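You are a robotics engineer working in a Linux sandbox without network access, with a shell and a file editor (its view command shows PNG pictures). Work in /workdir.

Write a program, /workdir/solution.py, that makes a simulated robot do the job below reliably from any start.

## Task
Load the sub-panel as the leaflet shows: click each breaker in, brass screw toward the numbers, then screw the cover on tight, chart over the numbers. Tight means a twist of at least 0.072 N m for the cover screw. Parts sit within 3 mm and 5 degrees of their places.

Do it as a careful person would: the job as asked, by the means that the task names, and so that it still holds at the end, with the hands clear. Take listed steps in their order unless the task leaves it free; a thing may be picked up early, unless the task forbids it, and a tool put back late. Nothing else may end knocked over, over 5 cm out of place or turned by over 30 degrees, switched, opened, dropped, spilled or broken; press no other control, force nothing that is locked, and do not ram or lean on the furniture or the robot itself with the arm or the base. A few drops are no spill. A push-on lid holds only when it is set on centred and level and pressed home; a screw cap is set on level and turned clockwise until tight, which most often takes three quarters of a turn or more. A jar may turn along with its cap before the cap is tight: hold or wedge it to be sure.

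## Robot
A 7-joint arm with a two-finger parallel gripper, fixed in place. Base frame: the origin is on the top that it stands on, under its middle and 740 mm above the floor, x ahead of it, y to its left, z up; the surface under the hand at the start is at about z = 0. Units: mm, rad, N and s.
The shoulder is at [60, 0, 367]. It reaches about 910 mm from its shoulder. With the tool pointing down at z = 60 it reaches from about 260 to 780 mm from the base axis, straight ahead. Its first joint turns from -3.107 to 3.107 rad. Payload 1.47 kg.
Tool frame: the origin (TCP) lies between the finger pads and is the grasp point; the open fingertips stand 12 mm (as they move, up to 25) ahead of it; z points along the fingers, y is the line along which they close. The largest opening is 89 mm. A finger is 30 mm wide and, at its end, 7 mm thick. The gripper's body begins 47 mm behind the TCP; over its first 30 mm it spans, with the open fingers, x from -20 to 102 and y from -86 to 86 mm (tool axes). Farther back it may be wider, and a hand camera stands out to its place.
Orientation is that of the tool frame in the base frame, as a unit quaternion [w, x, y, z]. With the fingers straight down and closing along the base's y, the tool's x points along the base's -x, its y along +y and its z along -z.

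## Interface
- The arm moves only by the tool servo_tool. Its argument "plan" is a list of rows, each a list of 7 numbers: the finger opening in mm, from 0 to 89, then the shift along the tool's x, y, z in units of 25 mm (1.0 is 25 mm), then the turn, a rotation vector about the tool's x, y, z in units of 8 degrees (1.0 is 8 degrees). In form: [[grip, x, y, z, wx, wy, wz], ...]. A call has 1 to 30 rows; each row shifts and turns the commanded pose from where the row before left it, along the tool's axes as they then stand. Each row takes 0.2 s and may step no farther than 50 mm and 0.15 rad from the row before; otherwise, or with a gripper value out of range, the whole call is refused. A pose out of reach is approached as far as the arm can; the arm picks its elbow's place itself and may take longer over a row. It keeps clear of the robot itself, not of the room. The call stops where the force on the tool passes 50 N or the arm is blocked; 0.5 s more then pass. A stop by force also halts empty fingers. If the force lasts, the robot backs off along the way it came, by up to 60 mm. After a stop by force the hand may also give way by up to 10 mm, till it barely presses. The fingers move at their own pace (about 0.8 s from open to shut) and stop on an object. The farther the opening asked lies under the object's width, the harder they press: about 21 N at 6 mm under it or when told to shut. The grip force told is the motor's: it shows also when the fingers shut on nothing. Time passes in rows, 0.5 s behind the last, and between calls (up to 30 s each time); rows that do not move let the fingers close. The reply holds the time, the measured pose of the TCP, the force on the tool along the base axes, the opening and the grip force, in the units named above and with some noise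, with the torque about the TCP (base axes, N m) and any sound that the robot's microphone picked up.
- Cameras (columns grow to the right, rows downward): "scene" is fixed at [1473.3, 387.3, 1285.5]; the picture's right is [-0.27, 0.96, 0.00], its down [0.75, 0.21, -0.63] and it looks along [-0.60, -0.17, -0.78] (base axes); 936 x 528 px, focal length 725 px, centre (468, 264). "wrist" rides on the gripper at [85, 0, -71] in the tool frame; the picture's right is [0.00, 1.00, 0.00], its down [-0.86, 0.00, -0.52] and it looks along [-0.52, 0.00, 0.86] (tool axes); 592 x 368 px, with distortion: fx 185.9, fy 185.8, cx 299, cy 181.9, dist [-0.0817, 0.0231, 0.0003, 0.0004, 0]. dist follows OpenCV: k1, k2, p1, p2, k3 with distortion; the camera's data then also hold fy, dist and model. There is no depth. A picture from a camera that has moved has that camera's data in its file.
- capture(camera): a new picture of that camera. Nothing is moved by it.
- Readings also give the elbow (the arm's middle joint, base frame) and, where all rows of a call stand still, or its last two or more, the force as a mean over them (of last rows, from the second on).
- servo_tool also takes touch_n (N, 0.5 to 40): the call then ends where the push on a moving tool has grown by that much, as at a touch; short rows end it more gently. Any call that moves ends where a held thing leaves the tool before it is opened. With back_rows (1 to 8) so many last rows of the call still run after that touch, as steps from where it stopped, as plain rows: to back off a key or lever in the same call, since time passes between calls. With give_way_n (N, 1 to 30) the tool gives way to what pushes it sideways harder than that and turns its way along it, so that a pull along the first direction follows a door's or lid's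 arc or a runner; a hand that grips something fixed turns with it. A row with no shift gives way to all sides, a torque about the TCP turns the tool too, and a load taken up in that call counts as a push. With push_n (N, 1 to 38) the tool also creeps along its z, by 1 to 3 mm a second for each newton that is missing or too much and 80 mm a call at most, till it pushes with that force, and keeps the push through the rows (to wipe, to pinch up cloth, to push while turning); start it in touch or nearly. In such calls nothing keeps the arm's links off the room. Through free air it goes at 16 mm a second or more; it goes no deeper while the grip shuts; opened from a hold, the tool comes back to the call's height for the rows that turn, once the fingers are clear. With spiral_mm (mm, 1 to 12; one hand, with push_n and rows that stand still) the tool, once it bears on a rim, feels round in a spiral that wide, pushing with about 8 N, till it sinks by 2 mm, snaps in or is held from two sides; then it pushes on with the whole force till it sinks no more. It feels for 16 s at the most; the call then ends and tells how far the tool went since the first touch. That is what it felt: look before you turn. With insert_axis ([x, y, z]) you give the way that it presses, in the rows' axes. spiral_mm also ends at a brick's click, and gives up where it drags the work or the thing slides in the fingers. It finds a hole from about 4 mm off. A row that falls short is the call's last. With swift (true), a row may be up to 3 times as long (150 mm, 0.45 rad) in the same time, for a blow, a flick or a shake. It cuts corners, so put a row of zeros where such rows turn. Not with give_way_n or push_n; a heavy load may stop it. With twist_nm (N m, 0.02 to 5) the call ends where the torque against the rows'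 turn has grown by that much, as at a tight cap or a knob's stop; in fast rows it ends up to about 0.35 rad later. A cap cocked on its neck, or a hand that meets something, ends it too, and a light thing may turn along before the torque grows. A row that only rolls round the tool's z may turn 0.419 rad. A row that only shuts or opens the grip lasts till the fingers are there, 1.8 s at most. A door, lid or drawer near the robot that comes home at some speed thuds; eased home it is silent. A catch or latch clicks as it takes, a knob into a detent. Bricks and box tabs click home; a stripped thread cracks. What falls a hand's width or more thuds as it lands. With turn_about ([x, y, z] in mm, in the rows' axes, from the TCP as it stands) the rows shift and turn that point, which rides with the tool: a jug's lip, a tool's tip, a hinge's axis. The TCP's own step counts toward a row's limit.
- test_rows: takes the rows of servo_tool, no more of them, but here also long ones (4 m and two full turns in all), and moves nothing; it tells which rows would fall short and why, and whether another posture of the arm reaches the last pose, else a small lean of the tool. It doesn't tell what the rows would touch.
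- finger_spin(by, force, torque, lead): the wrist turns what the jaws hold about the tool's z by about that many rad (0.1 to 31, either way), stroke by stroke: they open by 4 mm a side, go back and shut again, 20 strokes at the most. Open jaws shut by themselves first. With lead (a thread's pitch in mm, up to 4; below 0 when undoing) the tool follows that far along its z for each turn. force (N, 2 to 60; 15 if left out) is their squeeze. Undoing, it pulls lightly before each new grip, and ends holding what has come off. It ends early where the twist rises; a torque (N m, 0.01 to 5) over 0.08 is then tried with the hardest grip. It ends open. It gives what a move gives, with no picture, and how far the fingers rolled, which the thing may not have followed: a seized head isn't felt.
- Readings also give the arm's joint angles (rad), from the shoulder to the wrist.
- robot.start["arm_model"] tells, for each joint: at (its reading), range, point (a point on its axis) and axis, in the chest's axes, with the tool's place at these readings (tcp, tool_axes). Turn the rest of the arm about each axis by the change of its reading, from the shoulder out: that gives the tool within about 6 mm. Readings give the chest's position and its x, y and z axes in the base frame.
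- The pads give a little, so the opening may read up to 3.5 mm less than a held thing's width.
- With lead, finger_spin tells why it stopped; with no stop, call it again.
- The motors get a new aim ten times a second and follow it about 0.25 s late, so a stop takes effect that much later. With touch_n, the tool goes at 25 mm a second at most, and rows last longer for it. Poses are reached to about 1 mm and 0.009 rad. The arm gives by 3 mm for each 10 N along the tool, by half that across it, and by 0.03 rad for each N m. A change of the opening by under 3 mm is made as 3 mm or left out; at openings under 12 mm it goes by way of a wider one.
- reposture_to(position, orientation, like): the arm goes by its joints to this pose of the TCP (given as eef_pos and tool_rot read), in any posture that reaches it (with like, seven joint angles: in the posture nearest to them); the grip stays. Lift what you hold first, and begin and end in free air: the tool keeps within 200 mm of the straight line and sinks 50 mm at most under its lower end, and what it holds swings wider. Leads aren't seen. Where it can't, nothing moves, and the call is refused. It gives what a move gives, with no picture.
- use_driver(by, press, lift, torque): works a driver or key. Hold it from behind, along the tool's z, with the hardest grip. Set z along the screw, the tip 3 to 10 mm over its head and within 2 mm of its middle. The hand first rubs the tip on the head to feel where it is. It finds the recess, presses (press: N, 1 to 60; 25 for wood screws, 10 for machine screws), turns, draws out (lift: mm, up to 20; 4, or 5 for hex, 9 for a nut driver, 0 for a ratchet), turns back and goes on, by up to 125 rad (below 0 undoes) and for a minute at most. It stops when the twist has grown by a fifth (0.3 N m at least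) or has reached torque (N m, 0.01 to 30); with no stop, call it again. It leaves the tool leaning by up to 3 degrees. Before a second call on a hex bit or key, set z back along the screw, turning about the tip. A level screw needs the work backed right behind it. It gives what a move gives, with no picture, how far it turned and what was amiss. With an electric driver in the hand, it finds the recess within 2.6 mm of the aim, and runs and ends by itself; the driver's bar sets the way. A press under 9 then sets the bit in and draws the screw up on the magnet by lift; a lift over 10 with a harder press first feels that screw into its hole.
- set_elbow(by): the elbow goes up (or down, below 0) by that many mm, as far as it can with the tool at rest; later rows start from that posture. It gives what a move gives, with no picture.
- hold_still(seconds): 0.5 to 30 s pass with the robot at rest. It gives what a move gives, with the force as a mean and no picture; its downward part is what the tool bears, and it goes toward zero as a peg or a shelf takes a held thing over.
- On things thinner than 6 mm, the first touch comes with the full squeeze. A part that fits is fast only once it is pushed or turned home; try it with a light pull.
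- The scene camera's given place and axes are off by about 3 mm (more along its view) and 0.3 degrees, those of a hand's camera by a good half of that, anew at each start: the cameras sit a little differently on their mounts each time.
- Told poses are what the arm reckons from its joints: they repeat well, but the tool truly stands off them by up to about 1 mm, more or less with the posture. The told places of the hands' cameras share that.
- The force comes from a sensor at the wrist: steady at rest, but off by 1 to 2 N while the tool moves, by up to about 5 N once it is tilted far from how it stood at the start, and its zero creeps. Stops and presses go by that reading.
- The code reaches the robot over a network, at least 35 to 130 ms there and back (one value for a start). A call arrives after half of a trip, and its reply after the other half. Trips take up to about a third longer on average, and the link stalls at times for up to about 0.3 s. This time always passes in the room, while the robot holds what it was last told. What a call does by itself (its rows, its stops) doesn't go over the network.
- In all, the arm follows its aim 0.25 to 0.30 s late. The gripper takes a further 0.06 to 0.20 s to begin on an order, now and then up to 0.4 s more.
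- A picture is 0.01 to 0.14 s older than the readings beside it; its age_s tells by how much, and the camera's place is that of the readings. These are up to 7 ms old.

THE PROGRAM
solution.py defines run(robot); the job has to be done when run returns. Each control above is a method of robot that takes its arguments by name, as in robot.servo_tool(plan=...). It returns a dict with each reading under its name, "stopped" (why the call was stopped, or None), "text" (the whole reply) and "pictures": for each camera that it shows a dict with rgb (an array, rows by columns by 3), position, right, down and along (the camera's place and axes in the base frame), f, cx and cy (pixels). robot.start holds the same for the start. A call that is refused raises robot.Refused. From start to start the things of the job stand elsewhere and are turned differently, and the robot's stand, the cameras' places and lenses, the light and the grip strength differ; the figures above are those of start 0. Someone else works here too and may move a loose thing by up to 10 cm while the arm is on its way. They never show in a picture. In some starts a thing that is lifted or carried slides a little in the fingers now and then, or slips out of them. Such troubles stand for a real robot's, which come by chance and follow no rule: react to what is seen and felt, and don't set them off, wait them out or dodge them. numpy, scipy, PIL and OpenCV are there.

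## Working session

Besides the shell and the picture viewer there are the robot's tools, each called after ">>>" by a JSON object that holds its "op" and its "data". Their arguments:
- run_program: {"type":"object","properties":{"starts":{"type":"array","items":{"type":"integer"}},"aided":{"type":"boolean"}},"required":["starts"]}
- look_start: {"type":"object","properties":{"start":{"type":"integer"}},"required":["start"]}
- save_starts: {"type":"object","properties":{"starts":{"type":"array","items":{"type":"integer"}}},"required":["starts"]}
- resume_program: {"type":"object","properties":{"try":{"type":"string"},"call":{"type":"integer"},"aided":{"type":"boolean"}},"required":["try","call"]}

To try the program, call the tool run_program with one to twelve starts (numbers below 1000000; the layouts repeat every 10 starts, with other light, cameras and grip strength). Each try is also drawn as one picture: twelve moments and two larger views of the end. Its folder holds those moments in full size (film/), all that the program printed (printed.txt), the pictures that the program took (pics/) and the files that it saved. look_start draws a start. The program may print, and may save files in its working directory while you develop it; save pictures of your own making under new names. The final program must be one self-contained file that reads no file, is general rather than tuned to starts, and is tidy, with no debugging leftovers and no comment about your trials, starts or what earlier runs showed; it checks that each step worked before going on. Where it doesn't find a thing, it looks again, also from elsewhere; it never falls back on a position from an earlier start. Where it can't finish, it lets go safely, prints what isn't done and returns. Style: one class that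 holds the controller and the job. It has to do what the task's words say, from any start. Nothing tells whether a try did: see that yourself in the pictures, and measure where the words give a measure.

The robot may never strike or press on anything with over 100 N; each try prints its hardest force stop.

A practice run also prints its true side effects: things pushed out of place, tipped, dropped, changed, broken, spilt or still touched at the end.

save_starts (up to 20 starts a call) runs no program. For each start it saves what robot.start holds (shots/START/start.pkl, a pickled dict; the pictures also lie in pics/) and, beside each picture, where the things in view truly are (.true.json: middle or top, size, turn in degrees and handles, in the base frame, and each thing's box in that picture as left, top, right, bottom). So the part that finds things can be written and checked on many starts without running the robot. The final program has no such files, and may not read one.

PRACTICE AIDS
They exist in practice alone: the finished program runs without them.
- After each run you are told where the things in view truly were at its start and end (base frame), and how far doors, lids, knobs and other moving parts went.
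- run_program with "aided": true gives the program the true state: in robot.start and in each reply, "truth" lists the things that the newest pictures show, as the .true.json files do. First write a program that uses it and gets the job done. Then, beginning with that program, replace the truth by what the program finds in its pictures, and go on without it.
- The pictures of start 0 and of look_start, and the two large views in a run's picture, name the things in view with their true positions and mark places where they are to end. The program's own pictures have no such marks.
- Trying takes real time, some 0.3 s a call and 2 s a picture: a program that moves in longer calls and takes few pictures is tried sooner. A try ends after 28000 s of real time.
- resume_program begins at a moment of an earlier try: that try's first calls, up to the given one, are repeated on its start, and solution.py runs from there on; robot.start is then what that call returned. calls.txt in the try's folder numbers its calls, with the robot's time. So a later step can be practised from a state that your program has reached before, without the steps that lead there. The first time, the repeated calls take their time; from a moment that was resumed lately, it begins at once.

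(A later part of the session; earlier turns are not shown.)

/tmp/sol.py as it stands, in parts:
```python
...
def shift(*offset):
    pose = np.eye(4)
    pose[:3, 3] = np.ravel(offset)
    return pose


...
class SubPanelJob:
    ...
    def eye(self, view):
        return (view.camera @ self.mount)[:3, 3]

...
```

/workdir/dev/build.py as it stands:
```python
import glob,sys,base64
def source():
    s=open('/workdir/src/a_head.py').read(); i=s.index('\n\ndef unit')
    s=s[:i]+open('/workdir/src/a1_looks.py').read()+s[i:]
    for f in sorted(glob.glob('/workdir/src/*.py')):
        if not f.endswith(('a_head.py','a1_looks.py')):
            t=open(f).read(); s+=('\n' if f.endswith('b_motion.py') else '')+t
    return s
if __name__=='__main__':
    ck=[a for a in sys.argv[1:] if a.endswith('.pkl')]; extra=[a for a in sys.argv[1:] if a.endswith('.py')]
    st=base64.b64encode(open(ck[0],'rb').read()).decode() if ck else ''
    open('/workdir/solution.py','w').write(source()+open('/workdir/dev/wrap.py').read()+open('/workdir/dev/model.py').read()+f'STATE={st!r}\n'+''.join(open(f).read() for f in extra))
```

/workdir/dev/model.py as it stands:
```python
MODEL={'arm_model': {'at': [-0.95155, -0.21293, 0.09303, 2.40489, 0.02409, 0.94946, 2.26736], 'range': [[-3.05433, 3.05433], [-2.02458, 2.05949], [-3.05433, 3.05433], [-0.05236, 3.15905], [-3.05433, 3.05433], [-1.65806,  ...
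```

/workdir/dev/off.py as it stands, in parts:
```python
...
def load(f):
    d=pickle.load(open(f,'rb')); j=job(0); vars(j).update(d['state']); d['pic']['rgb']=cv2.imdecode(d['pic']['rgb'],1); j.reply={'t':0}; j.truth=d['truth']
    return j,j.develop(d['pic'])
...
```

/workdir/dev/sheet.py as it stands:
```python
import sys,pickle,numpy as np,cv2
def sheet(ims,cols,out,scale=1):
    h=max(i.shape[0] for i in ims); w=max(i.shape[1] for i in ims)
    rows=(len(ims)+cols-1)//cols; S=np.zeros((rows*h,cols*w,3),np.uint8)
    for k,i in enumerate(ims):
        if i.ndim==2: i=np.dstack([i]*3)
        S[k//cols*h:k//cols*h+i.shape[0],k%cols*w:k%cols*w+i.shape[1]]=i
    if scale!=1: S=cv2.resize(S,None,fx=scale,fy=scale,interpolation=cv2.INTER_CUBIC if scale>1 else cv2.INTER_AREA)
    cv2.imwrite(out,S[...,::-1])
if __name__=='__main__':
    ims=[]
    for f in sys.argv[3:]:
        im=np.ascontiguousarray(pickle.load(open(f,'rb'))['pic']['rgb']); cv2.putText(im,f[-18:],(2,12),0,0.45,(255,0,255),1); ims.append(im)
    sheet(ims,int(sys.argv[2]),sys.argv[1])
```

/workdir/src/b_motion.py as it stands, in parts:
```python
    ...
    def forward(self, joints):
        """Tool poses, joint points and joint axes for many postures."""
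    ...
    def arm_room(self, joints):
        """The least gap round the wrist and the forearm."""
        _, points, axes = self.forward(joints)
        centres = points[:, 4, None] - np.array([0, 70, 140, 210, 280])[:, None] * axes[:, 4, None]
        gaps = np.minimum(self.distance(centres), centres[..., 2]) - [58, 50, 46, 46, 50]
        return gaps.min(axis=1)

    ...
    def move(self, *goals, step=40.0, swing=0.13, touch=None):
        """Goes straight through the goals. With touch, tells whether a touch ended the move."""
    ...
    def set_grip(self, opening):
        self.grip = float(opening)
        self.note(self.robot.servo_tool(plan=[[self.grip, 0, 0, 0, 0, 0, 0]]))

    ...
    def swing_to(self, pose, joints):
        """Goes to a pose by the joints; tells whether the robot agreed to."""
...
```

```bash
cd /workdir/dev; cat > /tmp/x.py <<'E'
def experiment(j):
    np.set_printoptions(precision=2, suppress=True)
    def go(q, tag, pose=None, quiet=False):
        q = np.array(q, float); pose = j.forward(q[None])[0][0] if pose is None else pose; before = j.joints
        try: ok = j.swing_to(pose, q)
        except Setback as e: ok = str(e)[:40]
        off = np.abs(j.joints - q).max()
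        if not quiet or off > 0.15: print(tag, ok, 'off', off.round(2), j.joints if off > 0.15 else '', pose[:3, 3].round())
        return off
    j.set_grip(8)
    b = np.array([-0.44, 1.15, 0.01, 2.13, -1.2, -1.45, -0.14])
    for i, d in ((0, -0.6), (0, -0.1), (6, 0.5), (6, -0.5), (5, 0.1), (4, 0.15), (4, -0.15), (1, -0.1), (1, -0.3), (3, 0.1), (3, -0.1), (2, 0.2), (2, -0.2)):
        q = b.copy(); q[i] += d
        a = q.copy(); a[1] -= 0.5; a[5] += 0.3
        go(a, ' from', quiet=True)
        if go(q, f'{i} {d}') > 0.5: j.move(shift(200 * Z) @ j.aim)
E
python3 build.py /tmp/x.py; cd ../runs/036_start76; sed -n '452,463p' trace.txt | cut -c1-330
```

```text
452 reposture_to {} t=743.2 eef_pos=[389.0, -102.8, 59.7] ft_force=[0.1, 0.2, 0.3] torque=[0.0, 0.03, 0.02] opening=56.4
453 reposture_to {} t=745.0 eef_pos=[302.3, -223.5, 106.5] ft_force=[0.2, 0.1, 0.0] torque=[0.02, 0.03, 0.02] opening=56.4
454 hold_still {'seconds': 0.5} t=746.0 eef_pos=[302.6, -223.0, 106.2] ft_force=[0.1, 0.1, 0.0] torque=[0.01, 0.02, 0.03] opening=56.4
455 capture {'camera': 'wrist'}
456 servo_tool {'plan': (1, [0.0, 0.0, 0.0], 86.0)} t=748.8 eef_pos=[302.6, -223.0, 106.2] ft_force=[0.1, 0.2, -0.1] torque=[0.0, 0.03, 0.03] opening=86.4
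457 servo_tool {'plan': (1, [13.7, 0.0, -37.6], 86.0)} t=749.6 eef_pos=[302.9, -222.9, 146.5] ft_force=[-0.2, 0.0, 0.0] torque=[0.03, 0.0, 0.03] opening=86.4
458 reposture_to {} t=751.6 eef_pos=[384.8, -125.4, 52.2] ft_force=[0.1, 0.1, 0.3] torque=[0.01, 0.02, 0.02] opening=86.4
459 reposture_to {} t=753.4 eef_pos=[253.7, -214.2, 132.2] ft_force=[-0.2, 0.2, 0.1] torque=[0.03, 0.01, 0.06] opening=86.4
460 servo_tool {'plan': (2, [-65.5, 0.0, 45.9], 86.0)} t=756.7 eef_pos=[262.4, -212.8, 78.0] ft_force=[-0.1, 0.2, -0.2] torque=[0.0, 0.0, 0.05] opening=86.4 stopped=stopped in row 2: the arm was blocked (forearm on something outside); the commanded pose is now the measured one
461 hold_still {'seconds': 0.5} t=757.8 eef_pos=[262.4, -212.9, 78.1] ft_force=[0.0, 0.2, -0.3] torque=[-0.01, 0.02, 0.04] opening=86.4
462 servo_tool {'plan': (1, [6.7, -8.7, -4.9], 86.0), 'touch_n': 8} t=758.9 eef_pos=[270.7, -213.2, 86.9] ft_force=[0.0, 0.1, -0.1] torque=[0.02, 0.01, 0.04] opening=86.4
463 servo_tool {'plan': (1, [32.2, -0.9, -23.7], 86.0)} t=759.7 eef_pos=[270.9, -213.0, 126.7] ft_force=[0.0, 0.0, -0.4] torque=[0.0, 0.02, 0.05] opening=86.4
```

>>> {"op": "run_program", "data": {"starts": [78], "aided": true}}

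```text
start 78: the program ran to its end; ended at 41 s after 27 calls; force stops 0; side effects: none; picture: runs/041_start78/film.png
truly, at the start (base frame, mm): grey sub-panel middle [614.0, 119.0, 33.0], turned -44.0 degrees; sub-panel cover middle [817.0, 369.0, 28.0], turned -69.0 degrees; twenty amp breaker middle [360.0, -431.0, 12.0], turned 105.0 degrees; ground fault breaker middle [576.0, -258.0, 12.0], turned -72.0 degrees; ground fault breaker middle [343.0, -240.0, 12.0], turned -86.0 degrees; fifteen amp breaker middle [292.0, -51.0, 37.0], turned 24.0 degrees; twenty amp breaker middle [447.0, -358.0, 12.0], turned 43.0 degrees; fifteen amp breaker middle [511.0, -253.0, 12.0], turned 107.0 degrees; ground fault breaker middle [248.0, -330.0, 12.0], turned -123.0 degrees; fifteen amp breaker middle [425.0, -138.0, 12.0], turned 16.0 degrees; twenty amp breaker middle [568.0, -82.0, 12.0], turned -42.0 degrees; fifteen amp breaker middle [474.0, 6.0, 12.0], turned 76.0 degrees; cover screw middle [345.0, 104.0, 4.0], turned -150.0 degrees; cover screw middle [532.0, -163.0, 3.0], turned 178.0 degrees; leaflet middle [291.0, 239.0, 133.0], turned 49.0 degrees
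truly, at the end (base frame, mm): grey sub-panel middle [614.0, 119.0, 33.0], turned -44.0 degrees; sub-panel cover middle [817.0, 369.0, 28.0], turned -69.0 degrees; twenty amp breaker middle [360.0, -431.0, 12.0], turned 105.0 degrees; ground fault breaker middle [576.0, -258.0, 12.0], turned -72.0 degrees; ground fault breaker middle [343.0, -240.0, 12.0], turned -86.0 degrees; twenty amp breaker middle [447.0, -358.0, 12.0], turned 43.0 degrees; fifteen amp breaker middle [511.0, -253.0, 12.0], turned 107.0 degrees; ground fault breaker middle [248.0, -330.0, 12.0], turned -123.0 degrees; fifteen amp breaker middle [425.0, -138.0, 12.0], turned 16.0 degrees; twenty amp breaker middle [568.0, -82.0, 12.0], turned -42.0 degrees; fifteen amp breaker middle [474.0, 6.0, 12.0], turned 76.0 degrees; cover screw middle [345.0, 104.0, 4.0], turned -150.0 degrees; cover screw middle [532.0, -163.0, 3.0], turned 178.0 degrees; cross screwdriver middle [700.0, -100.0, 15.0], turned 41.0 degrees; leaflet middle [291.0, 239.0, 133.0], turned 49.0 degrees
0 -0.6 True off 0.01  [ 478. -236.  124.]
0 -0.1 True off 0.02  [540.  -7. 124.]
6 0.5 True off 0.02  [538.  41. 124.]
6 -0.5 True off 0.01  [538.  41. 124.]
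5 0.1 True off 0.02  [537.  45.  98.]
4 0.15 True off 0.02  [562.  12. 119.]
4 -0.15 True off 0.01  [510.  67. 129.]
1 -0.1 True off 0.01  [558.  32. 166.]
1 -0.3 True off 0.02  [586.  19. 257.]
3 0.1 True off 0.02  [509.  55. 112.]
3 -0.1 True off 0.01  [566.  28. 138.]
2 0.2 True off 0.0  [549. 117. 174.]
2 -0.2 True off 0.02  [518. -40.  87.]
filled 0 calls 27
```

```bash
cd /workdir/dev; cat > /tmp/x.py <<'E'
def experiment(j):
    np.set_printoptions(precision=2, suppress=True)
    def go(q, tag, pose=None, quiet=False):
        q = np.array(q, float); pose = j.forward(q[None])[0][0] if pose is None else pose; before = j.joints
        try: ok = j.swing_to(pose, q)
        except Setback as e: ok = str(e)[:40]
        off = np.abs(j.joints - q).max()
        if not quiet or off > 0.15: print(tag, ok, 'off', off.round(2), j.joints if off > 0.15 else '', pose[:3, 3].round())
        if off > 0.5: j.move(shift(200 * Z) @ j.aim)
        return off
    j.set_grip(8)
    b = np.array([-0.44, 1.15, 0.01, 2.13, -1.2, -1.45, -0.14])
    near = np.array([-0.354, 0.916, -0.044, 2.449, -1.045, -1.234, -0.223])
    high = b + [0, -0.5, 0, 0, 0, 0.3, 0]
    go(high, ' from', quiet=True); go(b, 'from high')
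    for i, d in ((0, 0), (0, -0.6), (0, -0.1), (0, -0.03), (6, 0.5), (6, -0.5), (1, -0.1), (1, -0.03)):
        e = np.eye(7)[i] * d
        go(high + e, ' from', quiet=True); go(near + e, ' near', quiet=True); go(b + e, f'near {i} {d}')
E
python3 build.py /tmp/x.py
```

```text
(no output)
```

>>> {"op": "run_program", "data": {"starts": [78], "aided": true}}

```text
start 78: the program ran to its end; ended at 81 s after 35 calls; force stops 0; side effects: none; picture: runs/042_start78/film.png
truly, at the start (base frame, mm): grey sub-panel middle [614.0, 119.0, 33.0], turned -44.0 degrees; sub-panel cover middle [817.0, 369.0, 28.0], turned -69.0 degrees; twenty amp breaker middle [360.0, -431.0, 12.0], turned 105.0 degrees; ground fault breaker middle [576.0, -258.0, 12.0], turned -72.0 degrees; ground fault breaker middle [343.0, -240.0, 12.0], turned -86.0 degrees; fifteen amp breaker middle [292.0, -51.0, 37.0], turned 24.0 degrees; twenty amp breaker middle [447.0, -358.0, 12.0], turned 43.0 degrees; fifteen amp breaker middle [511.0, -253.0, 12.0], turned 107.0 degrees; ground fault breaker middle [248.0, -330.0, 12.0], turned -123.0 degrees; fifteen amp breaker middle [425.0, -138.0, 12.0], turned 16.0 degrees; twenty amp breaker middle [568.0, -82.0, 12.0], turned -42.0 degrees; fifteen amp breaker middle [474.0, 6.0, 12.0], turned 76.0 degrees; cover screw middle [345.0, 104.0, 4.0], turned -150.0 degrees; cover screw middle [532.0, -163.0, 3.0], turned 178.0 degrees; leaflet middle [291.0, 239.0, 133.0], turned 49.0 degrees
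truly, at the end (base frame, mm): grey sub-panel middle [642.0, 144.0, 33.0], turned -50.0 degrees; sub-panel cover middle [817.0, 369.0, 28.0], turned -69.0 degrees; twenty amp breaker middle [360.0, -431.0, 12.0], turned 105.0 degrees; ground fault breaker middle [576.0, -258.0, 12.0], turned -72.0 degrees; ground fault breaker middle [343.0, -240.0, 12.0], turned -86.0 degrees; fifteen amp breaker middle [336.0, -28.0, 12.0], turned 32.0 degrees; twenty amp breaker middle [447.0, -358.0, 12.0], turned 43.0 degrees; fifteen amp breaker middle [511.0, -253.0, 12.0], turned 107.0 degrees; ground fault breaker middle [248.0, -330.0, 12.0], turned -123.0 degrees; fifteen amp breaker middle [425.0, -138.0, 12.0], turned 16.0 degrees; twenty amp breaker middle [568.0, -82.0, 12.0], turned -42.0 degrees; fifteen amp breaker middle [474.0, 6.0, 12.0], turned 76.0 degrees; cover screw middle [532.0, -163.0, 3.0], turned 178.0 degrees; cross screwdriver middle [700.0, -100.0, 15.0], turned 41.0 degrees; leaflet middle [291.0, 239.0, 133.0], turned 49.0 degrees
from high True off 0.02  [538.  41. 124.]
near 0 0 True off 1.53 [-1.86  1.95  0.89  2.39 -1.22  0.08 -1.13] [538.  41. 124.]
near 0 -0.6 True off 1.47 [-2.42  1.9   0.9   2.41 -1.09  0.02 -1.22] [ 478. -236.  124.]
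near 0 -0.1 True off 1.54 [-1.97  1.96  0.89  2.39 -1.21  0.09 -1.13] [540.  -7. 124.]
near 0 -0.03 True off 1.54 [-1.9   1.96  0.89  2.39 -1.22  0.09 -1.12] [539.  27. 124.]
near 6 0.5 True off 1.52 [-1.85  1.94  0.89  2.39 -1.19  0.07 -0.64] [538.  41. 124.]
near 6 -0.5 True off 1.61 [-1.93  2.03  0.89  2.37 -1.34  0.16 -1.55] [538.  41. 124.]
near 1 -0.1 True off 1.52 [-1.82  1.93  1.    2.39 -1.19  0.07 -1.14] [558.  32. 166.]
near 1 -0.03 True off 1.52 [-1.85  1.94  0.92  2.39 -1.2   0.07 -1.15] [545.  38. 136.]
filled 0 calls 35
```

```bash
cd /workdir/dev; cat > /tmp/x.py <<'E'
def experiment(j):
    np.set_printoptions(precision=2, suppress=True)
    def go(q, tag, pose=None, quiet=False):
        q = np.array(q, float); pose = j.forward(q[None])[0][0] if pose is None else pose; before = j.joints
        try: ok = j.swing_to(pose, q)
        except Setback as e: ok = str(e)[:40]
        off = np.abs(j.joints - q).max()
        if not quiet or off > 0.15: print(tag, ok, 'off', off.round(2), j.joints if off > 0.15 else '')
        return off
    j.set_grip(8)
    up = np.array([-0.3, -0.55, 0, 0, 0, 0, 0])
    b = np.array([-0.44, 1.15, 0.01, 2.13, -1.2, -1.45, -0.14]) + up
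    near = np.array([-0.354, 0.916, -0.044, 2.449, -1.045, -1.234, -0.223]) + up
    high = b + [0, -0.3, 0, 0, 0, 0.9, 0]
    for s in (1.0, 0.5, 0.8, 0.9, 1.1, 1.3, 1.6):
        go(high, ' from', quiet=True); go(b + s * (near - b), ' near', quiet=True); go(b, f'scale {s}')
    for i in range(7):
        n = near.copy(); n[i] = b[i]
        go(high, ' from', quiet=True); go(n, ' near', quiet=True); go(b, f'same {i}')
    for dq in (0.15, 0.4):
        e = np.eye(7)[5] * dq
        go(high, ' from', quiet=True); go(near + e, ' near', quiet=True); go(b + e, f'q5+ {dq}')
E
python3 build.py /tmp/x.py
```

```text
(no output)
```

>>> {"op": "run_program", "data": {"starts": [78], "aided": true}}

```text
start 78: the program ran to its end; ended at 100 s after 49 calls; force stops 0; side effects: none; picture: runs/043_start78/film.png
truly, at the start (base frame, mm): grey sub-panel middle [614.0, 119.0, 33.0], turned -44.0 degrees; sub-panel cover middle [817.0, 369.0, 28.0], turned -69.0 degrees; twenty amp breaker middle [360.0, -431.0, 12.0], turned 105.0 degrees; ground fault breaker middle [576.0, -258.0, 12.0], turned -72.0 degrees; ground fault breaker middle [343.0, -240.0, 12.0], turned -86.0 degrees; fifteen amp breaker middle [292.0, -51.0, 37.0], turned 24.0 degrees; twenty amp breaker middle [447.0, -358.0, 12.0], turned 43.0 degrees; fifteen amp breaker middle [511.0, -253.0, 12.0], turned 107.0 degrees; ground fault breaker middle [248.0, -330.0, 12.0], turned -123.0 degrees; fifteen amp breaker middle [425.0, -138.0, 12.0], turned 16.0 degrees; twenty amp breaker middle [568.0, -82.0, 12.0], turned -42.0 degrees; fifteen amp breaker middle [474.0, 6.0, 12.0], turned 76.0 degrees; cover screw middle [345.0, 104.0, 4.0], turned -150.0 degrees; cover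 screw middle [532.0, -163.0, 3.0], turned 178.0 degrees; leaflet middle [291.0, 239.0, 133.0], turned 49.0 degrees
truly, at the end (base frame, mm): grey sub-panel middle [614.0, 119.0, 33.0], turned -44.0 degrees; sub-panel cover middle [817.0, 369.0, 28.0], turned -69.0 degrees; twenty amp breaker middle [360.0, -431.0, 12.0], turned 105.0 degrees; ground fault breaker middle [576.0, -258.0, 12.0], turned -72.0 degrees; ground fault breaker middle [343.0, -240.0, 12.0], turned -86.0 degrees; fifteen amp breaker middle [292.0, -51.0, 37.0], turned 24.0 degrees; twenty amp breaker middle [447.0, -358.0, 12.0], turned 43.0 degrees; fifteen amp breaker middle [511.0, -253.0, 12.0], turned 107.0 degrees; ground fault breaker middle [248.0, -330.0, 12.0], turned -123.0 degrees; fifteen amp breaker middle [425.0, -138.0, 12.0], turned 16.0 degrees; twenty amp breaker middle [568.0, -82.0, 12.0], turned -42.0 degrees; fifteen amp breaker middle [474.0, 6.0, 12.0], turned 76.0 degrees; cover screw middle [532.0, -163.0, 3.0], turned 178.0 degrees; cross screwdriver middle [700.0, -100.0, 15.0], turned 41.0 degrees
scale 1.0 True off 0.03 
 near True off 1.96 [ 1.16 -1.48 -1.53  2.61  0.09 -0.27 -2.09]
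scale 0.5 True off 1.57 [-1.82  1.56  1.49  1.99 -2.77 -0.31  0.65]
 near True off 1.83 [ 1.16 -1.36 -1.55  2.66  0.02 -0.36 -1.94]
scale 0.8 True off 2.2 [ 1.15 -1.6  -1.53  2.51  0.17 -0.07 -2.25]
 near True off 0.92 [ 0.18  0.65 -0.96  2.36 -0.9  -1.61  0.09]
scale 0.9 True off 0.0 
scale 1.1 True off 0.0 
scale 1.3 True off 0.03 
scale 1.6 True off 2.2 [ 1.15 -1.6  -1.53  2.52  0.18 -0.07 -2.25]
same 0 True off 0.02 
same 1 True off 0.01 
 near True off 1.28 [-1.84  0.93  1.29  2.6  -0.88 -0.57 -0.92]
same 2 True off 0.0 
same 3 True off 0.03 
same 4 True off 0.01 
 near True off 1.64 [-2.06  1.49  1.6   2.74 -0.22 -0.35 -1.8 ]
same 5 True off 0.01 
same 6 True off 0.03 
q5+ 0.15 True off 0.02 
q5+ 0.4 True off 0.01 
filled 0 calls 49
```

```bash
cd /workdir/dev; cat > /tmp/x.py <<'E'
def experiment(j):
    rng = np.random.default_rng(5); rec = []
    j.set_grip(30)
    lo = np.array([-1.0, -0.3, -0.3, 1.2, -2.9, -1.55, -2.9]); hi = np.array([-0.3, 0.9, 0.3, 2.8, 2.9, 1.9, 2.9])
    while len(rec) < 900:
        size = rng.choice([0.15, 0.4, 1.0, 3.0])
        q = j.joints + rng.uniform(-1, 1, 7) * size * [0.3, 0.6, 0.2, 0.8, 1, 1, 1]
        if (j.joints < lo - 0.1).any() or (j.joints > hi + 0.1).any() or rng.random() < 0.002: q = rng.uniform(lo, hi)
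        if (q < lo).any() or (q > hi).any(): continue
        pose = j.forward(q[None])[0][0]
        if pose[2, 3] < 330 or np.hypot(*pose[:2, 3]) < 330 or j.arm_room(q[None])[0] < 30: continue
        before = j.joints
        try: ok = j.swing_to(pose, q)
        except Setback as e: ok = 2
        rec.append([*before, *q, *j.joints, ok])
    np.save('hops.npy', np.array(rec, float))
E
python3 build.py /tmp/x.py
```

```text
(no output)
```

>>> {"op": "run_program", "data": {"starts": [72], "aided": true}}

```text
start 72: the program ran to its end; ended at 1203 s after 901 calls; force stops 0; side effects: none; picture: runs/044_start72/film.png
truly, at the start (base frame, mm): grey sub-panel middle [534.0, -184.0, 33.0], turned 95.0 degrees; sub-panel cover middle [895.0, -140.0, 26.0], turned -66.0 degrees; twenty amp breaker middle [3.0, -406.0, 12.0], turned 94.0 degrees; ground fault breaker middle [131.0, -453.0, 12.0], turned -86.0 degrees; ground fault breaker middle [331.0, -164.0, 12.0], turned -37.0 degrees; fifteen amp breaker middle [201.0, -141.0, 37.0], turned 0.0 degrees; twenty amp breaker middle [196.0, -43.0, 12.0], turned 3.0 degrees; fifteen amp breaker middle [217.0, -337.0, 12.0], turned 174.0 degrees; ground fault breaker middle [211.0, -234.0, 12.0], turned 177.0 degrees; fifteen amp breaker middle [331.0, -282.0, 12.0], turned 125.0 degrees; twenty amp breaker middle [107.0, -329.0, 37.0], turned 91.0 degrees; fifteen amp breaker middle [295.0, -401.0, 12.0], turned 2.0 degrees; cover screw middle [76.0, -205.0, 4.0], turned -54.0 degrees; cover screw middle [29.0, -321.0, 4.0], turned 131.0 degrees; cross screwdriver middle [473.0, -404.0, 15.0], turned 7.0 degrees; leaflet middle [379.0, 129.0, 133.0], turned 0.0 degrees
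truly, at the end (base frame, mm): grey sub-panel middle [534.0, -184.0, 33.0], turned 95.0 degrees; sub-panel cover middle [895.0, -140.0, 26.0], turned -66.0 degrees; twenty amp breaker middle [3.0, -406.0, 12.0], turned 94.0 degrees; ground fault breaker middle [131.0, -453.0, 12.0], turned -86.0 degrees; ground fault breaker middle [331.0, -164.0, 12.0], turned -37.0 degrees; fifteen amp breaker middle [201.0, -141.0, 37.0], turned 0.0 degrees; twenty amp breaker middle [196.0, -43.0, 12.0], turned 3.0 degrees; fifteen amp breaker middle [217.0, -337.0, 12.0], turned 174.0 degrees; ground fault breaker middle [211.0, -234.0, 12.0], turned 177.0 degrees; fifteen amp breaker middle [331.0, -282.0, 12.0], turned 125.0 degrees; twenty amp breaker middle [107.0, -329.0, 37.0], turned 91.0 degrees; fifteen amp breaker middle [295.0, -401.0, 12.0], turned 2.0 degrees; cover screw middle [76.0, -205.0, 4.0], turned -54.0 degrees; cover screw middle [29.0, -321.0, 4.0], turned 131.0 degrees; cross screwdriver middle [473.0, -404.0, 15.0], turned 7.0 degrees
filled 0 calls 897
```

```bash
cd /workdir/dev; cat > /tmp/e.py <<'E'
from off import *
r=np.load('/workdir/runs/044_start72/hops.npy'); a,l,g,ok=r[:,:7],r[:,7:14],r[:,14:21],r[:,21]
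off=np.abs(g-l).max(1); size=np.abs(l-a).max(1)
print(len(r),(ok==0).sum(),(off>.3).sum(), np.histogram(l[:,5],np.arange(-1.6,2.1,.4))[0], np.histogram(size,[0,.15,.3,.5,1,2,6])[0])
for i in np.flatnonzero((off>.3)|(ok==0)): print(ok[i],a[i],l[i],g[i],size[i].round(2))
E
./py /tmp/e.py
```

```text
900 4 11 [ 22  67  69 123 111 143 129 122 114] [456 132 203  98   5   6]
0.0 [-0.73  0.4  -0.36  1.6  -1.9   0.9  -0.34] [-0.49  0.53 -0.25  1.77 -2.6   1.83  0.04] [-0.73  0.4  -0.36  1.6  -1.9   0.9  -0.34] 0.93
0.0 [-0.55  0.27 -0.06  1.42  1.44  1.73  2.1 ] [-0.61  0.29 -0.12  1.73  1.77  1.83  2.39] [-0.55  0.27 -0.06  1.42  1.44  1.73  2.1 ] 0.33
1.0 [-0.63 -0.16 -0.03  2.38 -0.26 -0.11  1.71] [-0.93  0.43 -0.04  1.92 -0.95 -0.99  2.31] [-0.25  0.65 -0.94  1.85 -0.81 -1.27  2.64] 0.88
0.0 [-0.43  0.18  0.22  1.77 -0.68  0.3   1.06] [-0.32  0.89 -0.23  1.27  0.11 -1.11 -2.34] [-0.43  0.18  0.22  1.77 -0.68  0.3   1.06] 3.4
1.0 [-0.67 -0.25  0.02  1.46 -0.61  1.51  1.4 ] [-0.36 -0.16 -0.27  1.67 -0.36 -1.28 -0.87] [ 0.24 -0.7  -0.44  1.89  2.62  0.91  1.91] 2.8
0.0 [-0.56 -0.29 -0.23  2.09 -1.8   0.56 -2.39] [-0.7   0.22 -0.17  2.12 -2.48  1.45 -1.52] [-0.56 -0.29 -0.23  2.09 -1.8   0.56 -2.39] 0.89
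1.0 [-0.48 -0.05 -0.09  1.47 -1.85 -0.73  0.7 ] [-0.75  0.1  -0.07  2.12 -1.31 -1.54  1.18] [ 0.42 -0.76 -0.84  2.4   1.51  0.8  -1.8 ] 0.8
1.0 [-0.87  0.35 -0.17  1.34  2.2  -1.44 -0.47] [-0.84  0.5  -0.23  1.54  1.48 -1.23 -0.01] [-2.9  -0.72  1.36  2.   -1.24  0.54  3.06] 0.72
1.0 [-0.33  0.02 -0.08  1.79 -1.46  0.09 -0.79] [-0.56  0.61  0.11  1.75 -0.8  -0.88 -1.17] [ 0.3   1.27 -1.51  1.58 -0.33 -1.38 -0.14] 0.97
1.0 [-0.59  0.23 -0.21  1.52  1.3  -0.83 -0.93] [-0.68  0.69 -0.23  1.76  0.97 -1.41 -0.3 ] [-0.19  0.26 -0.75  2.1  -2.17  1.28  2.77] 0.63
1.0 [-0.1   0.06 -0.36  1.28 -2.06 -1.04  0.95] [-0.76  0.11  0.25  2.69  0.49 -1.33 -2.19] [-2.37 -1.38  1.35  2.77 -0.15 -1.03 -0.57] 3.13
```

```bash
cd /workdir/runs; grep -H "blocked\|passed its limit" 03[3-6]_start*/log.txt | cut -c1-170; sed -n '/stage 13/,$p' 036_start74/log.txt | grep -v "probe\|again\|breakers" | cut -c1-130 | head -120
```

```text
036_start76/log.txt:460 t757 SETBACK the arm was stopped: stopped in row 2: the arm was blocked (forearm on something outside); the commanded pose is now the measured one
036_start78/log.txt:844 t1282 SETBACK the arm was stopped: the force on the tool passed its limit at 75 N (the readings are from after the stop); the commanded pose is no
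618 t967 CHECKPOINT 618 stage 13
644 t998 specks [   0.93  324.   -164.      0.89  322.    158.      0.87  -52.   -154.      0.85  276.    210.      0.85  106.    
648 t1006 screw 0.95 [ 328.  -163.5] 162.35
651 t1014 screw 0.92 [ 327.5 -164. ] 160.0
656 t1026 felt 0.4
658 t1028 carry True 20.0 36 0.0 0.03 126.92
664 t1035 insert [ 0.53  0.76 -0.37] [-0.14  0.94  0.04  2.37 -1.02 -1.25 -0.17] 9.4
696 t1074 head 9.42
696 t1074 CHECKPOINT 696 stage 14
701 t1080 screw 0.9 [318.5 159. ] -21.18
704 t1086 screw 0.91 [318.5 159.5] -25.88
710 t1099 felt 0.3
712 t1102 carry True 20.0 36 0.0 0.02 140.04
718 t1110 insert [ 0.34  0.93 -0.17] [-0.36  0.93  0.    1.74  1.48  1.42 -2.66] 9.0
736 t1134 head 9.92
736 t1134 CHECKPOINT 736 stage 15
743 t1143 head 9.42
748 t1149 grip 9.0 [-1.5 -1.5  0. ]
750 t1212 spin 21.12 7 None [ 0.04 -0.59  2.62]
758 t1222 head 6.52
761 t1226 grip 9.0 [ 2.1 -1.  -0.2]
763 t1312 spin 17.61 8 None [ 0.64 -0.79  0.92]
770 t1321 head 4.52
773 t1325 grip 9.0 [ 0.1 -0.3 -0.1]
775 t1337 spin 0.04 2 the twist at the wrist rose to the torque asked for [-0.06  0.11  0.82]
782 t1347 head 4.62
782 t1347 CHECKPOINT 782 stage 16
789 t1354 head 10.02
796 t1362 grip 9.0 [-2.   0.1  0.6]
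798 t1424 spin 17.28 7 None [-1.91  1.75  3.92]
806 t1434 head 7.52
811 t1440 grip 9.0 [-1.4  2.4  0.2]
813 t1509 spin 19.37 7 None [-1.41  1.35  1.02]
821 t1522 head 5.22
824 t1526 grip 9.0 [-1.   1.8  0.4]
826 t1548 spin 1.01 3 the twist at the wrist rose to the torque asked for [-1.21  1.25  1.22]
833 t1558 head 5.12
840 t1565 grip 9.0 [1.  2.3 0.8]
842 t1568 spin 0.0 0 the grip shut on nothing [-0.81 -0.25  4.22]
849 t1578 head 5.12
852 t1581 grip 9.0 [1.1 2.6 0.3]
854 t1595 spin 0.31 2 the twist at the wrist rose to the torque asked for [-0.31  1.05  1.32]
861 t1604 head 5.02
868 t1612 grip 9.0 [-1.2  1.9  1.4]
870 t1625 spin 0.04 2 the twist at the wrist rose to the torque asked for [0.09 0.25 1.42]
877 t1634 head 5.02
884 t1641 grip 9.0 [0.6 1.4 1. ]
886 t1654 spin 0.04 2 the twist at the wrist rose to the torque asked for [-0.11  0.15  1.32]
893 t1664 head 5.12
898 t1669 grip 9.0 [3.3 0.7 0.2]
900 t1682 spin 0.04 2 the twist at the wrist rose to the torque asked for [ 0.19 -0.05  1.32]
901 t1684 SETBACK the screw does not go down
929 t1722 head 4.92
932 t1726 grip 9.0 [1.8 2.5 0.4]
934 t1738 spin 0.04 2 the twist at the wrist rose to the torque asked for [0.29 1.05 1.42]
941 t1749 head 4.92
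945 t1754 grip 9.0 [-2.1  0.9  1.3]
947 t1766 spin 0.04 2 the twist at the wrist rose to the torque asked for [-1.31  0.95  1.22]
954 t1775 head 5.22
957 t1779 grip 9.0 [-2.6  0.9  1.5]
959 t1792 spin 0.04 2 the twist at the wrist rose to the torque asked for [-1.01  1.25  1.22]
966 t1801 head 5.02
969 t1805 grip 9.0 [-3.1  1.1  1.4]
971 t1818 spin 0.04 2 the twist at the wrist rose to the torque asked for [-1.51  0.65  1.12]
978 t1827 head 5.02
981 t1831 grip 9.0 [-2.   0.8  0.5]
983 t1843 spin 0.02 2 the twist at the wrist rose to the torque asked for [-1.21  0.85  1.22]
990 t1853 head 5.12
996 t1860 grip 9.0 [1.6 2.1 0.3]
998 t1873 spin 0.04 2 the twist at the wrist rose to the torque asked for [0.69 0.75 1.42]
1005 t1883 head 5.02
1012 t1890 grip 9.0 [-2.3 -0.2  1.3]
1014 t1906 spin 0.73 2 the twist at the wrist rose to the torque asked for [-1.71  0.95  1.02]
1021 t1916 head 5.02
1026 t1921 grip 9.0 [-0.7  2.   0.2]
1028 t1942 spin 0.31 2 the twist at the wrist rose to the torque asked for [0.49 1.35 1.12]
1029 t1944 SETBACK the screw does not go down
1057 t1982 head 4.92
1062 t1987 grip 9.0 [1.8 2.2 0.1]
1064 t2002 spin 0.73 2 the twist at the wrist rose to the torque asked for [-0.71  1.35  1.32]
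1071 t2013 head 4.92
1075 t2018 grip 9.0 [-1.8 -0.2  0.4]
1077 t2030 spin 0.04 2 the twist at the wrist rose to the torque asked for [-1.11 -0.55  1.12]
1084 t2040 head 5.02
1091 t2047 grip 9.0 [-2.6  0.   2.1]
1093 t2060 spin 0.04 2 the twist at the wrist rose to the torque asked for [-0.91  1.05  1.22]
1100 t2070 head 4.92
1104 t2075 grip 9.0 [-1.4 -0.8  0.5]
1106 t2088 spin 0.02 2 the twist at the wrist rose to the torque asked for [-1.51 -0.05  1.12]
1113 t2098 head 4.92
1120 t2105 grip 9.0 [ 0.8 -0.4 -0.3]
1122 t2119 spin 0.31 2 the twist at the wrist rose to the torque asked for [-0.71  0.55  1.32]
1129 t2129 head 4.92
1133 t2134 grip 9.0 [ 2.9  1.9 -0.3]
1135 t2146 spin 0.04 2 the twist at the wrist rose to the torque asked for [0.29 0.15 1.22]
1142 t2157 head 5.02
1145 t2161 grip 9.0 [-0.6  1.9  0.1]
1147 t2183 spin 0.31 2 the twist at the wrist rose to the torque asked for [-1.31  0.85  1.32]
1155 t2195 head 5.12
1162 t2202 grip 9.0 [ 0.3  0.2 -0.2]
1164 t2215 spin 0.02 2 the twist at the wrist rose to the torque asked for [-1.41 -0.05  1.42]
1165 t2216 SETBACK the screw does not go down
1193 t2257 head 4.92
1196 t2261 grip 9.0 [-1.7  0.3  0.3]
1198 t2274 spin 0.04 2 the twist at the wrist rose to the torque asked for [-1.11  0.25  1.22]
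1205 t2285 head 4.92
1208 t2289 grip 9.0 [ 1.5  0.2 -0.4]
1210 t2303 spin 0.31 2 the twist at the wrist rose to the torque asked for [-0.71 -0.15  1.22]
1217 t2312 head 5.22
1224 t2320 grip 0.0 [1.1 0.  2.1]
1226 t2323 spin 0.0 0 the grip shut on nothing [-0.11 -0.45  4.02]
1233 t2332 head 5.12
1236 t2336 grip 9.0 [ 2.   1.9 -0.3]
1238 t2349 spin 0.04 2 the twist at the wrist rose to the torque asked for [-0.21  0.45  1.42]
1245 t2359 head 5.02
1252 t2367 grip 9.0 [ 1.4  2.5 -0.2]
1254 t2382 spin 0.77 2 the twist at the wrist rose to the torque asked for [-0.41  0.75  1.42]
1261 t2392 head 5.12
1264 t2396 grip 9.0 [ 2.9  1.4 -0.2]
1266 t2408 spin 0.04 2 the twist at the wrist rose to the torque asked for [-0.11  0.05  1.22]
```

```bash
cd /workdir/src; cat g_cover.py i_driver.py
```

```text
    # ------------------------------------------------------------------------------------- cover

    def cover_errors(self, reach=KNOB * X):
        """How far two opposite points of the cover, its knobs unless told, are from their places on the panel."""
        points = np.array([reach, -reach])
        return carry(inverse(self.panel.pose) @ self.cover.pose, points) - points - (RIM + 2) * Z

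    def see_cover(self, search=True):
        """Looks closely at the cover, and at the panel where the cover lies on it."""
        middle = self.cover.pose[:3, 3]
        near = middle - unit((middle - BASE) * [1, 1, 0]) * max(np.linalg.norm(middle - BASE) - 700, 0) / 2
        views = [self.look(near, distance, bearing(middle - BASE) + side * DEG, [self.cover])
                 for distance, side in ((280, 50), (200, -50))]
        before = self.cover.pose
        agreement = max(self.fit_cover(views, reach=reach) for reach in (14, 5))
        self.log("cover", agreement, (inverse(before) @ self.cover.pose)[:3, 3], self.cover.pose[:3, 3], self.cover.pose[2, :2] / DEG)
        if agreement < 0.5:
            self.cover.pose = before
            if not (search and self.find_cover(views)):
                raise Setback("the cover is not where it was")
            return self.see_cover(False)
        if np.abs(self.cover_errors()).max() < 40:
            before = self.panel.pose
            agreement = self.fit_panel(views, (3, 3, 0, 0, 0, 0.02), reach=3)
            self.log("panel", agreement, (inverse(before) @ self.panel.pose)[:2, 3], self.cover_errors().ravel())

    def laid_pose(self, grip):
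        """Where the cover is let go: on the rim and the breakers, with room for the inner finger."""
        side = np.sign(grip.pose[1, 3])
        rise = FLOOR - RIM + BREAKER[1 if side > 0 else 2][5]
        return (self.panel.pose @ shift(0, 105 * side, RIM) @ turn(-X * side * np.arctan(rise / 113))
                @ shift(0, -91 * side, 2))

    def lift_costs(self, pose, grips, least=3.0):
        """Postures and costs for lifting the cover from a pose and laying it on, grip by grip."""
        tools = np.array([pose @ grip.pose for grip in grips])
        joints, costs = self.grip_costs(tools, 89, [self.cover], least=least)
        for k in np.flatnonzero(np.isfinite(costs)):
            costs[k] += grips[k].cost + self.postures(self.laid_pose(grips[k]) @ grips[k].pose, joints[k])[1][0]
        return joints, costs + self.jitter(len(grips))

    def slide_costs(self, goal, joints, costs):
        """The costs of the knob grips, with that of sliding the cover to a pose added."""
        some = np.flatnonzero(np.isfinite(costs))
        extra = np.zeros(len(costs))
        if len(some):
            ends = np.array([goal @ KNOB_GRIPS[k].pose for k in some])
            after, reached = self.solve(ends, joints[some])
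            reached &= self.hand_room(ends, 42, [self.cover]) > 4
            extra[some] = np.where(reached, self.strain(after), np.inf)
        return costs + extra

    def nearer_pose(self):
        """The nearest level pose that the cover can be slid to and then lifted from."""
        start = flat(self.cover.pose[:3, 3], bearing(self.cover.pose[:3, 0]))
        moves = np.array(list(product(range(-210, 211, 15), range(-210, 211, 15), np.arange(-6, 7) * 8 * DEG)))
        poses = np.array([shift(x, y, 0) @ start @ turn(Z * angle) for x, y, angle in moves])
        holds = np.array([grip.pose for grip in STRIP_GRIPS])
        far = np.linalg.norm(carry(poses, carry(holds, WRIST)) - SHOULDER, axis=2) > REACH - 14
        efforts = (np.hypot(moves[:, 0], moves[:, 1]) / 40 + 3 * np.abs(moves[:, 2]) + self.jitter(len(moves)))
        far |= (np.hypot(moves[:, 0], moves[:, 1]) < 25)[:, None]
        costs = np.where(far, np.inf, efforts[:, None] + [2 * grip.cost for grip in STRIP_GRIPS])
        rim = box_balls(COVER, 10)[:, :3]
        rim = rim[(np.abs(rim[:, :2]) > [160, 100]).any(axis=1)]
        picks = self.pick_costs(self.cover, KNOB_GRIPS)
        if not np.isfinite(picks[1].min()):
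            raise Setback("no knob of the cover is within reach")
        least = min(self.distance(carry(start, rim), [self.cover]).min() - 1, 16)
        for k in np.argsort(costs.min(axis=1))[:np.isfinite(costs.min(axis=1)).sum()]:
            way = np.array([shift(x, y, 0) @ start @ turn(Z * angle)
                            for x, y, angle in np.linspace(0, moves[k], 7)])
            if self.distance(carry(way, rim), [self.cover]).min() > least:
                grips = [STRIP_GRIPS[i] for i in np.flatnonzero(costs[k] < costs[k].min() + 1.1)]
                if (np.isfinite(self.lift_costs(poses[k], grips, 14)[1]).any()
                        and np.isfinite(self.slide_costs(poses[k], *picks)).any()):
                    self.log("nearer", moves[k])
                    return poses[k]
        raise Setback("the cover cannot be brought within reach")

    def slide_cover(self, goal, end=0, force=20):
        """Slides the cover by a knob, by that at one end if so told, to a pose in its plane."""
        joints, costs = self.pick_costs(self.cover, KNOB_GRIPS)
        costs = self.slide_costs(goal, joints, costs)
        costs += [20 * (grip.pose[0, 3] * end < 0) + abs(end * grip.pose[1, 1]) for grip in KNOB_GRIPS]
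        if not np.isfinite(costs.min()):
            raise Setback("no knob of the cover is within reach")
        grip = KNOB_GRIPS[costs.argmin()]
        knob = np.sign(grip.pose[0, 3]) * KNOB * X
        start, finish = carry(self.cover.pose, knob), carry(goal, knob)
        motion = (flat([*finish[:2], start[2] + 2 * (not end)], bearing(goal[:3, 0]))
                  @ inverse(flat(start, bearing(self.cover.pose[:3, 0]))))
        self.take(self.cover, grip, joints[costs.argmin()])
        try:
            self.log("slide", knob, grip.pose[:3, 2], finish - start, self.opening)
            if not self.move(motion @ self.pose, step=1.5 if end else 8, swing=0.04, touch=force):
                self.settle(self.aim)
            self.log("slid", self.reply["stopped"], self.reply["ft_force"], self.reply["torque"])
        finally:
            self.release()

    def lay_cover(self, grip, joints):
        """Lifts the cover and lays it on the panel, nearly in place; tells whether the grip was free."""
        self.log("lift", grip.pose[:3, 3], grip.pose[:3, 2])
        try:
            self.take(self.cover, grip, joints, slack=7)
        except Setback:
            self.recover()
            return False
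        self.load[:, 3] += 15  # The plate sags and sways.
        self.log("gripped", (inverse(grip.pose) @ inverse(self.cover.in_hand))[:3, 3], self.opening)
        self.move(shift(25 * Z) @ self.aim, step=8)
        tool = self.laid_pose(grip) @ inverse(self.cover.in_hand)
        self.travel(shift(35 * Z) @ tool)
        self.settle(shift(22 * Z) @ tool, step=10)
        self.move(shift(-4 * Z) @ tool, step=2, touch=6)
        self.log("laid", (self.pose - tool)[:3, 3], self.reply["stopped"])
        self.release()
        return True

    def cover_panel(self):
        """Brings the cover within reach, lays it on and slides it till it lies flat and true."""
        spots, blocked = np.array([grip.pose[:2, 3] for grip in STRIP_GRIPS]), np.zeros(len(STRIP_GRIPS))
        for count in range(20):
            self.see_cover()
            knobs, holes = self.cover_errors(), self.cover_errors(LUG * Y)
            level = np.abs([knobs[:, 2], holes[:, 2]]).max() < 3.5
            if level and np.linalg.norm(holes[:, :2], axis=1).max() < 1.1 + count / 20:
                return
            if np.abs(knobs).max() < 40:
                hanging = not level and np.abs(knobs[:, :2]).max() < 1.5
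                aside = self.random.uniform(-1, 1, 2) * hanging
                end = (1, -1)[np.argmax(np.abs(knobs[:, 1]) + knobs[:, 2] / 10)]
                self.slide_cover(self.panel.pose @ shift(*aside, RIM + 2), end, 4 if level or hanging else 9)
                continue
            joints, costs = self.lift_costs(self.cover.pose, STRIP_GRIPS)
            best = np.argmin(costs + blocked)
            if not np.isfinite(costs[best] + blocked[best]):
                self.slide_cover(self.nearer_pose())
                blocked[:] = 0
            elif not self.lay_cover(STRIP_GRIPS[best], joints[best]):
                blocked[np.abs(spots - spots[best]).max(axis=1) < 12.5] = np.inf
        raise Setback("the cover does not lie true")

    # ------------------------------------------------------------------------------------ driver

    def see_driver(self):
        """Looks closely at the driver."""
        self.driver.pose = before = flat(self.driver.pose[:3, 3] * [1, 1, 0], bearing(self.driver.pose[:3, 0])) @ DRIVER_REST
        self.set_grip(89)
        view = self.look(carry(before, 50 * X), 210, bearing(before[:3, 0]), [self.driver])
        agreement = max(self.fit([view], self.driver, DRIVER_PARTS, ON_TABLE, reach=reach) for reach in (7, 3))
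        eye = carry(inverse(self.driver.pose), self.eye(view))
        self.driver.pose = self.driver.pose @ shift(14 * (eye[0] - 33) / eye[2] * X)  # The bands show on the handle's top.
        self.log("driver", agreement, (inverse(before) @ self.driver.pose)[:3, 3], self.driver.pose[:3, 3])
        if agreement < 0.45:
            raise Setback("the driver is not where it was")

    def freer_pose(self):
        """The nearest pose, well away from the table's edge, in which the driver can be taken from behind."""
        start, grip = self.driver.pose, DRIVER_GRIPS[0]
        heading = bearing(start[:3, 0])
        bare = self.bare_table(self.look(carry(start, -110 * X), 380, heading + np.pi), self.driver)
        poses = np.array([flat([start[0, 3] + x, start[1, 3] + y, 0], heading + angle) @ DRIVER_REST for x, y, angle
                          in product(range(-252, 253, 12), range(-252, 253, 12), np.arange(-2, 3) * 12 * DEG)])
        around = carry(poses, list(product(range(-70, 171, 12), range(-48, 49, 12), [0]))) * [1, 1, 0]
        poses = poses[(bare(around) | (self.distance(around, [self.driver]) < 45)).all(axis=1)]
        ends = [-46 * X, TIP * X]
        costs = np.linalg.norm(carry(poses, ends) - carry(start, ends), axis=2).sum(axis=1) / 40
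        load = box_balls(DRIVER, 12.5, inverse(grip.pose)) + [0, 0, 0, 8]
        room = self.hand_room(poses @ grip.pose, grip.opening, [self.driver], load)
        some = [k for k in np.argsort(costs) if room[k] > 7][:60]
        if some:
            costs = costs[some] + self.grip_costs(poses[some] @ grip.pose, grip.opening, [self.driver], least=7)[1]
            if np.isfinite(costs.min()):
                return poses[some[costs.argmin()]]
        raise Setback("no free place for the driver")

    def shift_driver(self, goal):
        """Moves the lying driver to a pose, just over the table where the way is free."""
        joints, costs = self.pick_costs(self.driver, SHIFT_GRIPS)
        for k in np.flatnonzero(np.isfinite(costs)):
            grip = SHIFT_GRIPS[k]
            costs[k] += self.grip_costs(np.array([goal @ grip.pose]), grip.opening, [self.driver], near=joints[k])[1][0]
        if not np.isfinite(costs.min()):
            raise Setback("no way to shift the driver")
        grip = SHIFT_GRIPS[costs.argmin()]
        self.log("shift", grip.width, grip.pose[:3, 2], (inverse(self.driver.pose) @ goal)[:3, 3])
        self.take(self.driver, grip, joints[costs.argmin()], slack=3)
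        self.driver_places.append(self.driver.origin)
        start, end = shift(10 * Z) @ self.pose, shift(10 * Z) @ goal @ inverse(self.driver.in_hand)
        if angle_between(start, end) < 0.5 and self.hand_room(
                np.linspace(start, end, 12), self.opening, load=self.load).min() > 1:
            self.move(start, end, step=8, swing=0.05)
        else:
            self.travel(shift(15 * Z) @ end)
        self.set_down(goal, 10)

    def take_driver(self):
        """Takes the driver from behind, after making room for the hand where that is needed."""
        for _ in range(3):
            self.see_driver()
            joints, costs = self.pick_costs(self.driver, DRIVER_GRIPS)
            if np.isfinite(costs.min()):
                self.take(self.driver, DRIVER_GRIPS[costs.argmin()], joints[costs.argmin()], slack=3)
                self.driver_places.append(self.driver.origin)
                self.log("took", self.opening, self.driver.grip.pose[:3, 2])
                return
            self.shift_driver(self.freer_pose())
        raise Setback("no way to take the driver")

    def over_screw(self, side):
        """Stands the held driver over a screw; gives the pose with its tip on the cover, and how far it can turn."""
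        poses = self.upright_poses(self.hole(side), TIP)
        first, costs = self.postures(shift(30 * Z) @ poses)
        joints, free, spans = first, np.isfinite(costs), np.zeros(len(poses))
        for k in range(17):
            after, reached = self.solve(np.roll(poses, k, axis=0), joints)
            free &= reached & (np.abs(after - joints).max(axis=1) < 0.5) & (self.arm_room(after) > 5)
            joints, spans = after, np.where(free, k * 10 * DEG, spans)
            costs += free * self.strain(after) / 8
        best = np.argmin(costs - 8 * spans + self.jitter(len(poses)))
        if spans[best] < 100 * DEG:
            raise Unreachable("the driver cannot be turned there")
        self.travel(shift(30 * Z) @ poses[best], first[best])
        return poses[best], spans[best]

    def tip(self):
        return carry(self.pose @ self.driver.in_hand, TIP * X)

    def feel(self, tool, above):
        """Lowers the driver from above a tool pose till it touches; gives how far off the pose that is."""
        self.move(shift((tool[2, 3] + above - self.aim[2, 3]) * Z) @ self.aim, shift(above * Z) @ tool, step=10)
        if not (self.move(shift(-above * Z) @ tool, step=0.9, touch=2) and self.holding()):
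            raise Setback("the driver's tip is not where it should be")
        return (self.pose - tool)[:3, 3]

    def wind(self, angle, zero):
        """Turns the driver clockwise about its tip while pressing it; gives the twist on it.

        zero is what the force reads in free air; it shows in the torque by the sensor's lever.
        """
        axis, rows = self.driver.in_hand[:3, 0], int(abs(angle) / (2.5 * DEG)) + 1
        reply = self.note(self.robot.servo_tool(
            plan=[[self.grip, 0, 0, 0, *(axis * angle / rows / (8 * DEG)).tolist()]] * rows, push_n=9.0,
            insert_axis=axis.tolist(), turn_about=carry(self.driver.in_hand, TIP * X).tolist()))
        self.aim = self.pose.copy()
        if not self.holding():
            raise Setback("the driver has slipped out")
        aside = np.cross(self.tip() - self.pose[:3, 3], reply["ft_force"] - zero) + np.cross(self.pose[:3, :3] @ SENSOR, zero)
        return reply["torque"][2] - aside[2] / 1000

    def turn_tight(self, span, zero):
        """Turns the screw under the driver by that angle at most; tells whether it came tight."""
        slack, twists, turned = np.mean([self.wind(0, zero) for _ in range(3)]), [0.0], 0.0
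        while turned < span and min(twists[-2:]) < TIGHT:
            step = (4 if twists[-1] > 0.09 else 8) * DEG
            twists.append(self.wind(step, zero) - slack)
            turned += step
        self.log("twists", turned / DEG, slack, zero, twists, self.tip(), self.reply.get("heard"))
        for _ in range(8 * int(twists[-1] > 0.06)):
            if self.wind(-3 * DEG, zero) - slack < 0.06:
                break
        self.press(1, self.driver.in_hand[:3, 0])
        self.move(shift(25 * Z) @ self.pose, step=4)
        return min(twists[-2:]) >= TIGHT

    def find_recess(self, side, tool):
        """Feels with the driver for the recess of the screw on that side, and leaves the tip in it.

        Each touch tells cover, head or recess by its height; that narrows down where the screw is.
        """
        level = self.feel(shift(-25 * side * self.panel.pose[:3, 1]) @ tool, 14)[2]
        tool = shift(level * Z) @ tool
        grid = np.array(list(product(np.arange(-16, 16.1, 0.25), np.arange(-7, 7.1, 0.25))))
        odds = np.exp(-(grid ** 2).sum(axis=1) / 5) + 0.03 * np.exp(-((grid / [9, 3]) ** 2).sum(axis=1))
        places = grid @ [unit(np.cross(tool[:3, 1], Z)), tool[:3, 1] * [1, 1, 0]]
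        for count in range(45):
            touch = places[odds.argmax()] + self.feel(shift(places[odds.argmax()]) @ tool, 8)
            apart = np.linalg.norm((places - touch)[:, :2], axis=1)
            cover, head = ramp(apart, 5, 6.8), ramp(apart, 0.5, 1.7) * (1 - ramp(apart, 4.8, 6))
            odds *= 0.03 + (cover if touch[2] < 0.8 else head if touch[2] > 3.3 else 0.4 * (1 - cover - head))
            odds /= odds.sum()
            if 0.8 <= touch[2] <= 3.3 and odds[apart < 2].sum() > 0.3:
                self.log("recess", count, level, touch)
                error = (self.hole(side) - self.tip()) * [1, 1, 0] - level * Z
                return self.keep(inverse(self.pose) @ shift(error) @ self.pose @ self.driver.in_hand)
        raise Setback("the driver did not find the screw's recess")

    def tighten(self, side):
        """Turns the screw on that side tight with the driver."""
        if not self.held:
            self.take_driver()
        for _ in range(6):
            tool, span = self.over_screw(side)
            zero = self.rest(1.5)
            self.find_recess(side, tool)
            if self.turn_tight(span, zero):
                return
        raise Setback("the screw does not come tight")

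    def return_driver(self):
        """Lays the driver back where it was found."""
        if self.held:
            self.put_back()
        ends = [-46 * X, TIP * X]
        for _ in range(4):
            self.see_driver()
            if np.abs(carry(self.driver.pose, ends) - carry(self.driver_places[0], ends)).max() < 20:
                return
            self.shift_driver(self.driver_places[0])
        raise Setback("the driver is not back in its place")
```

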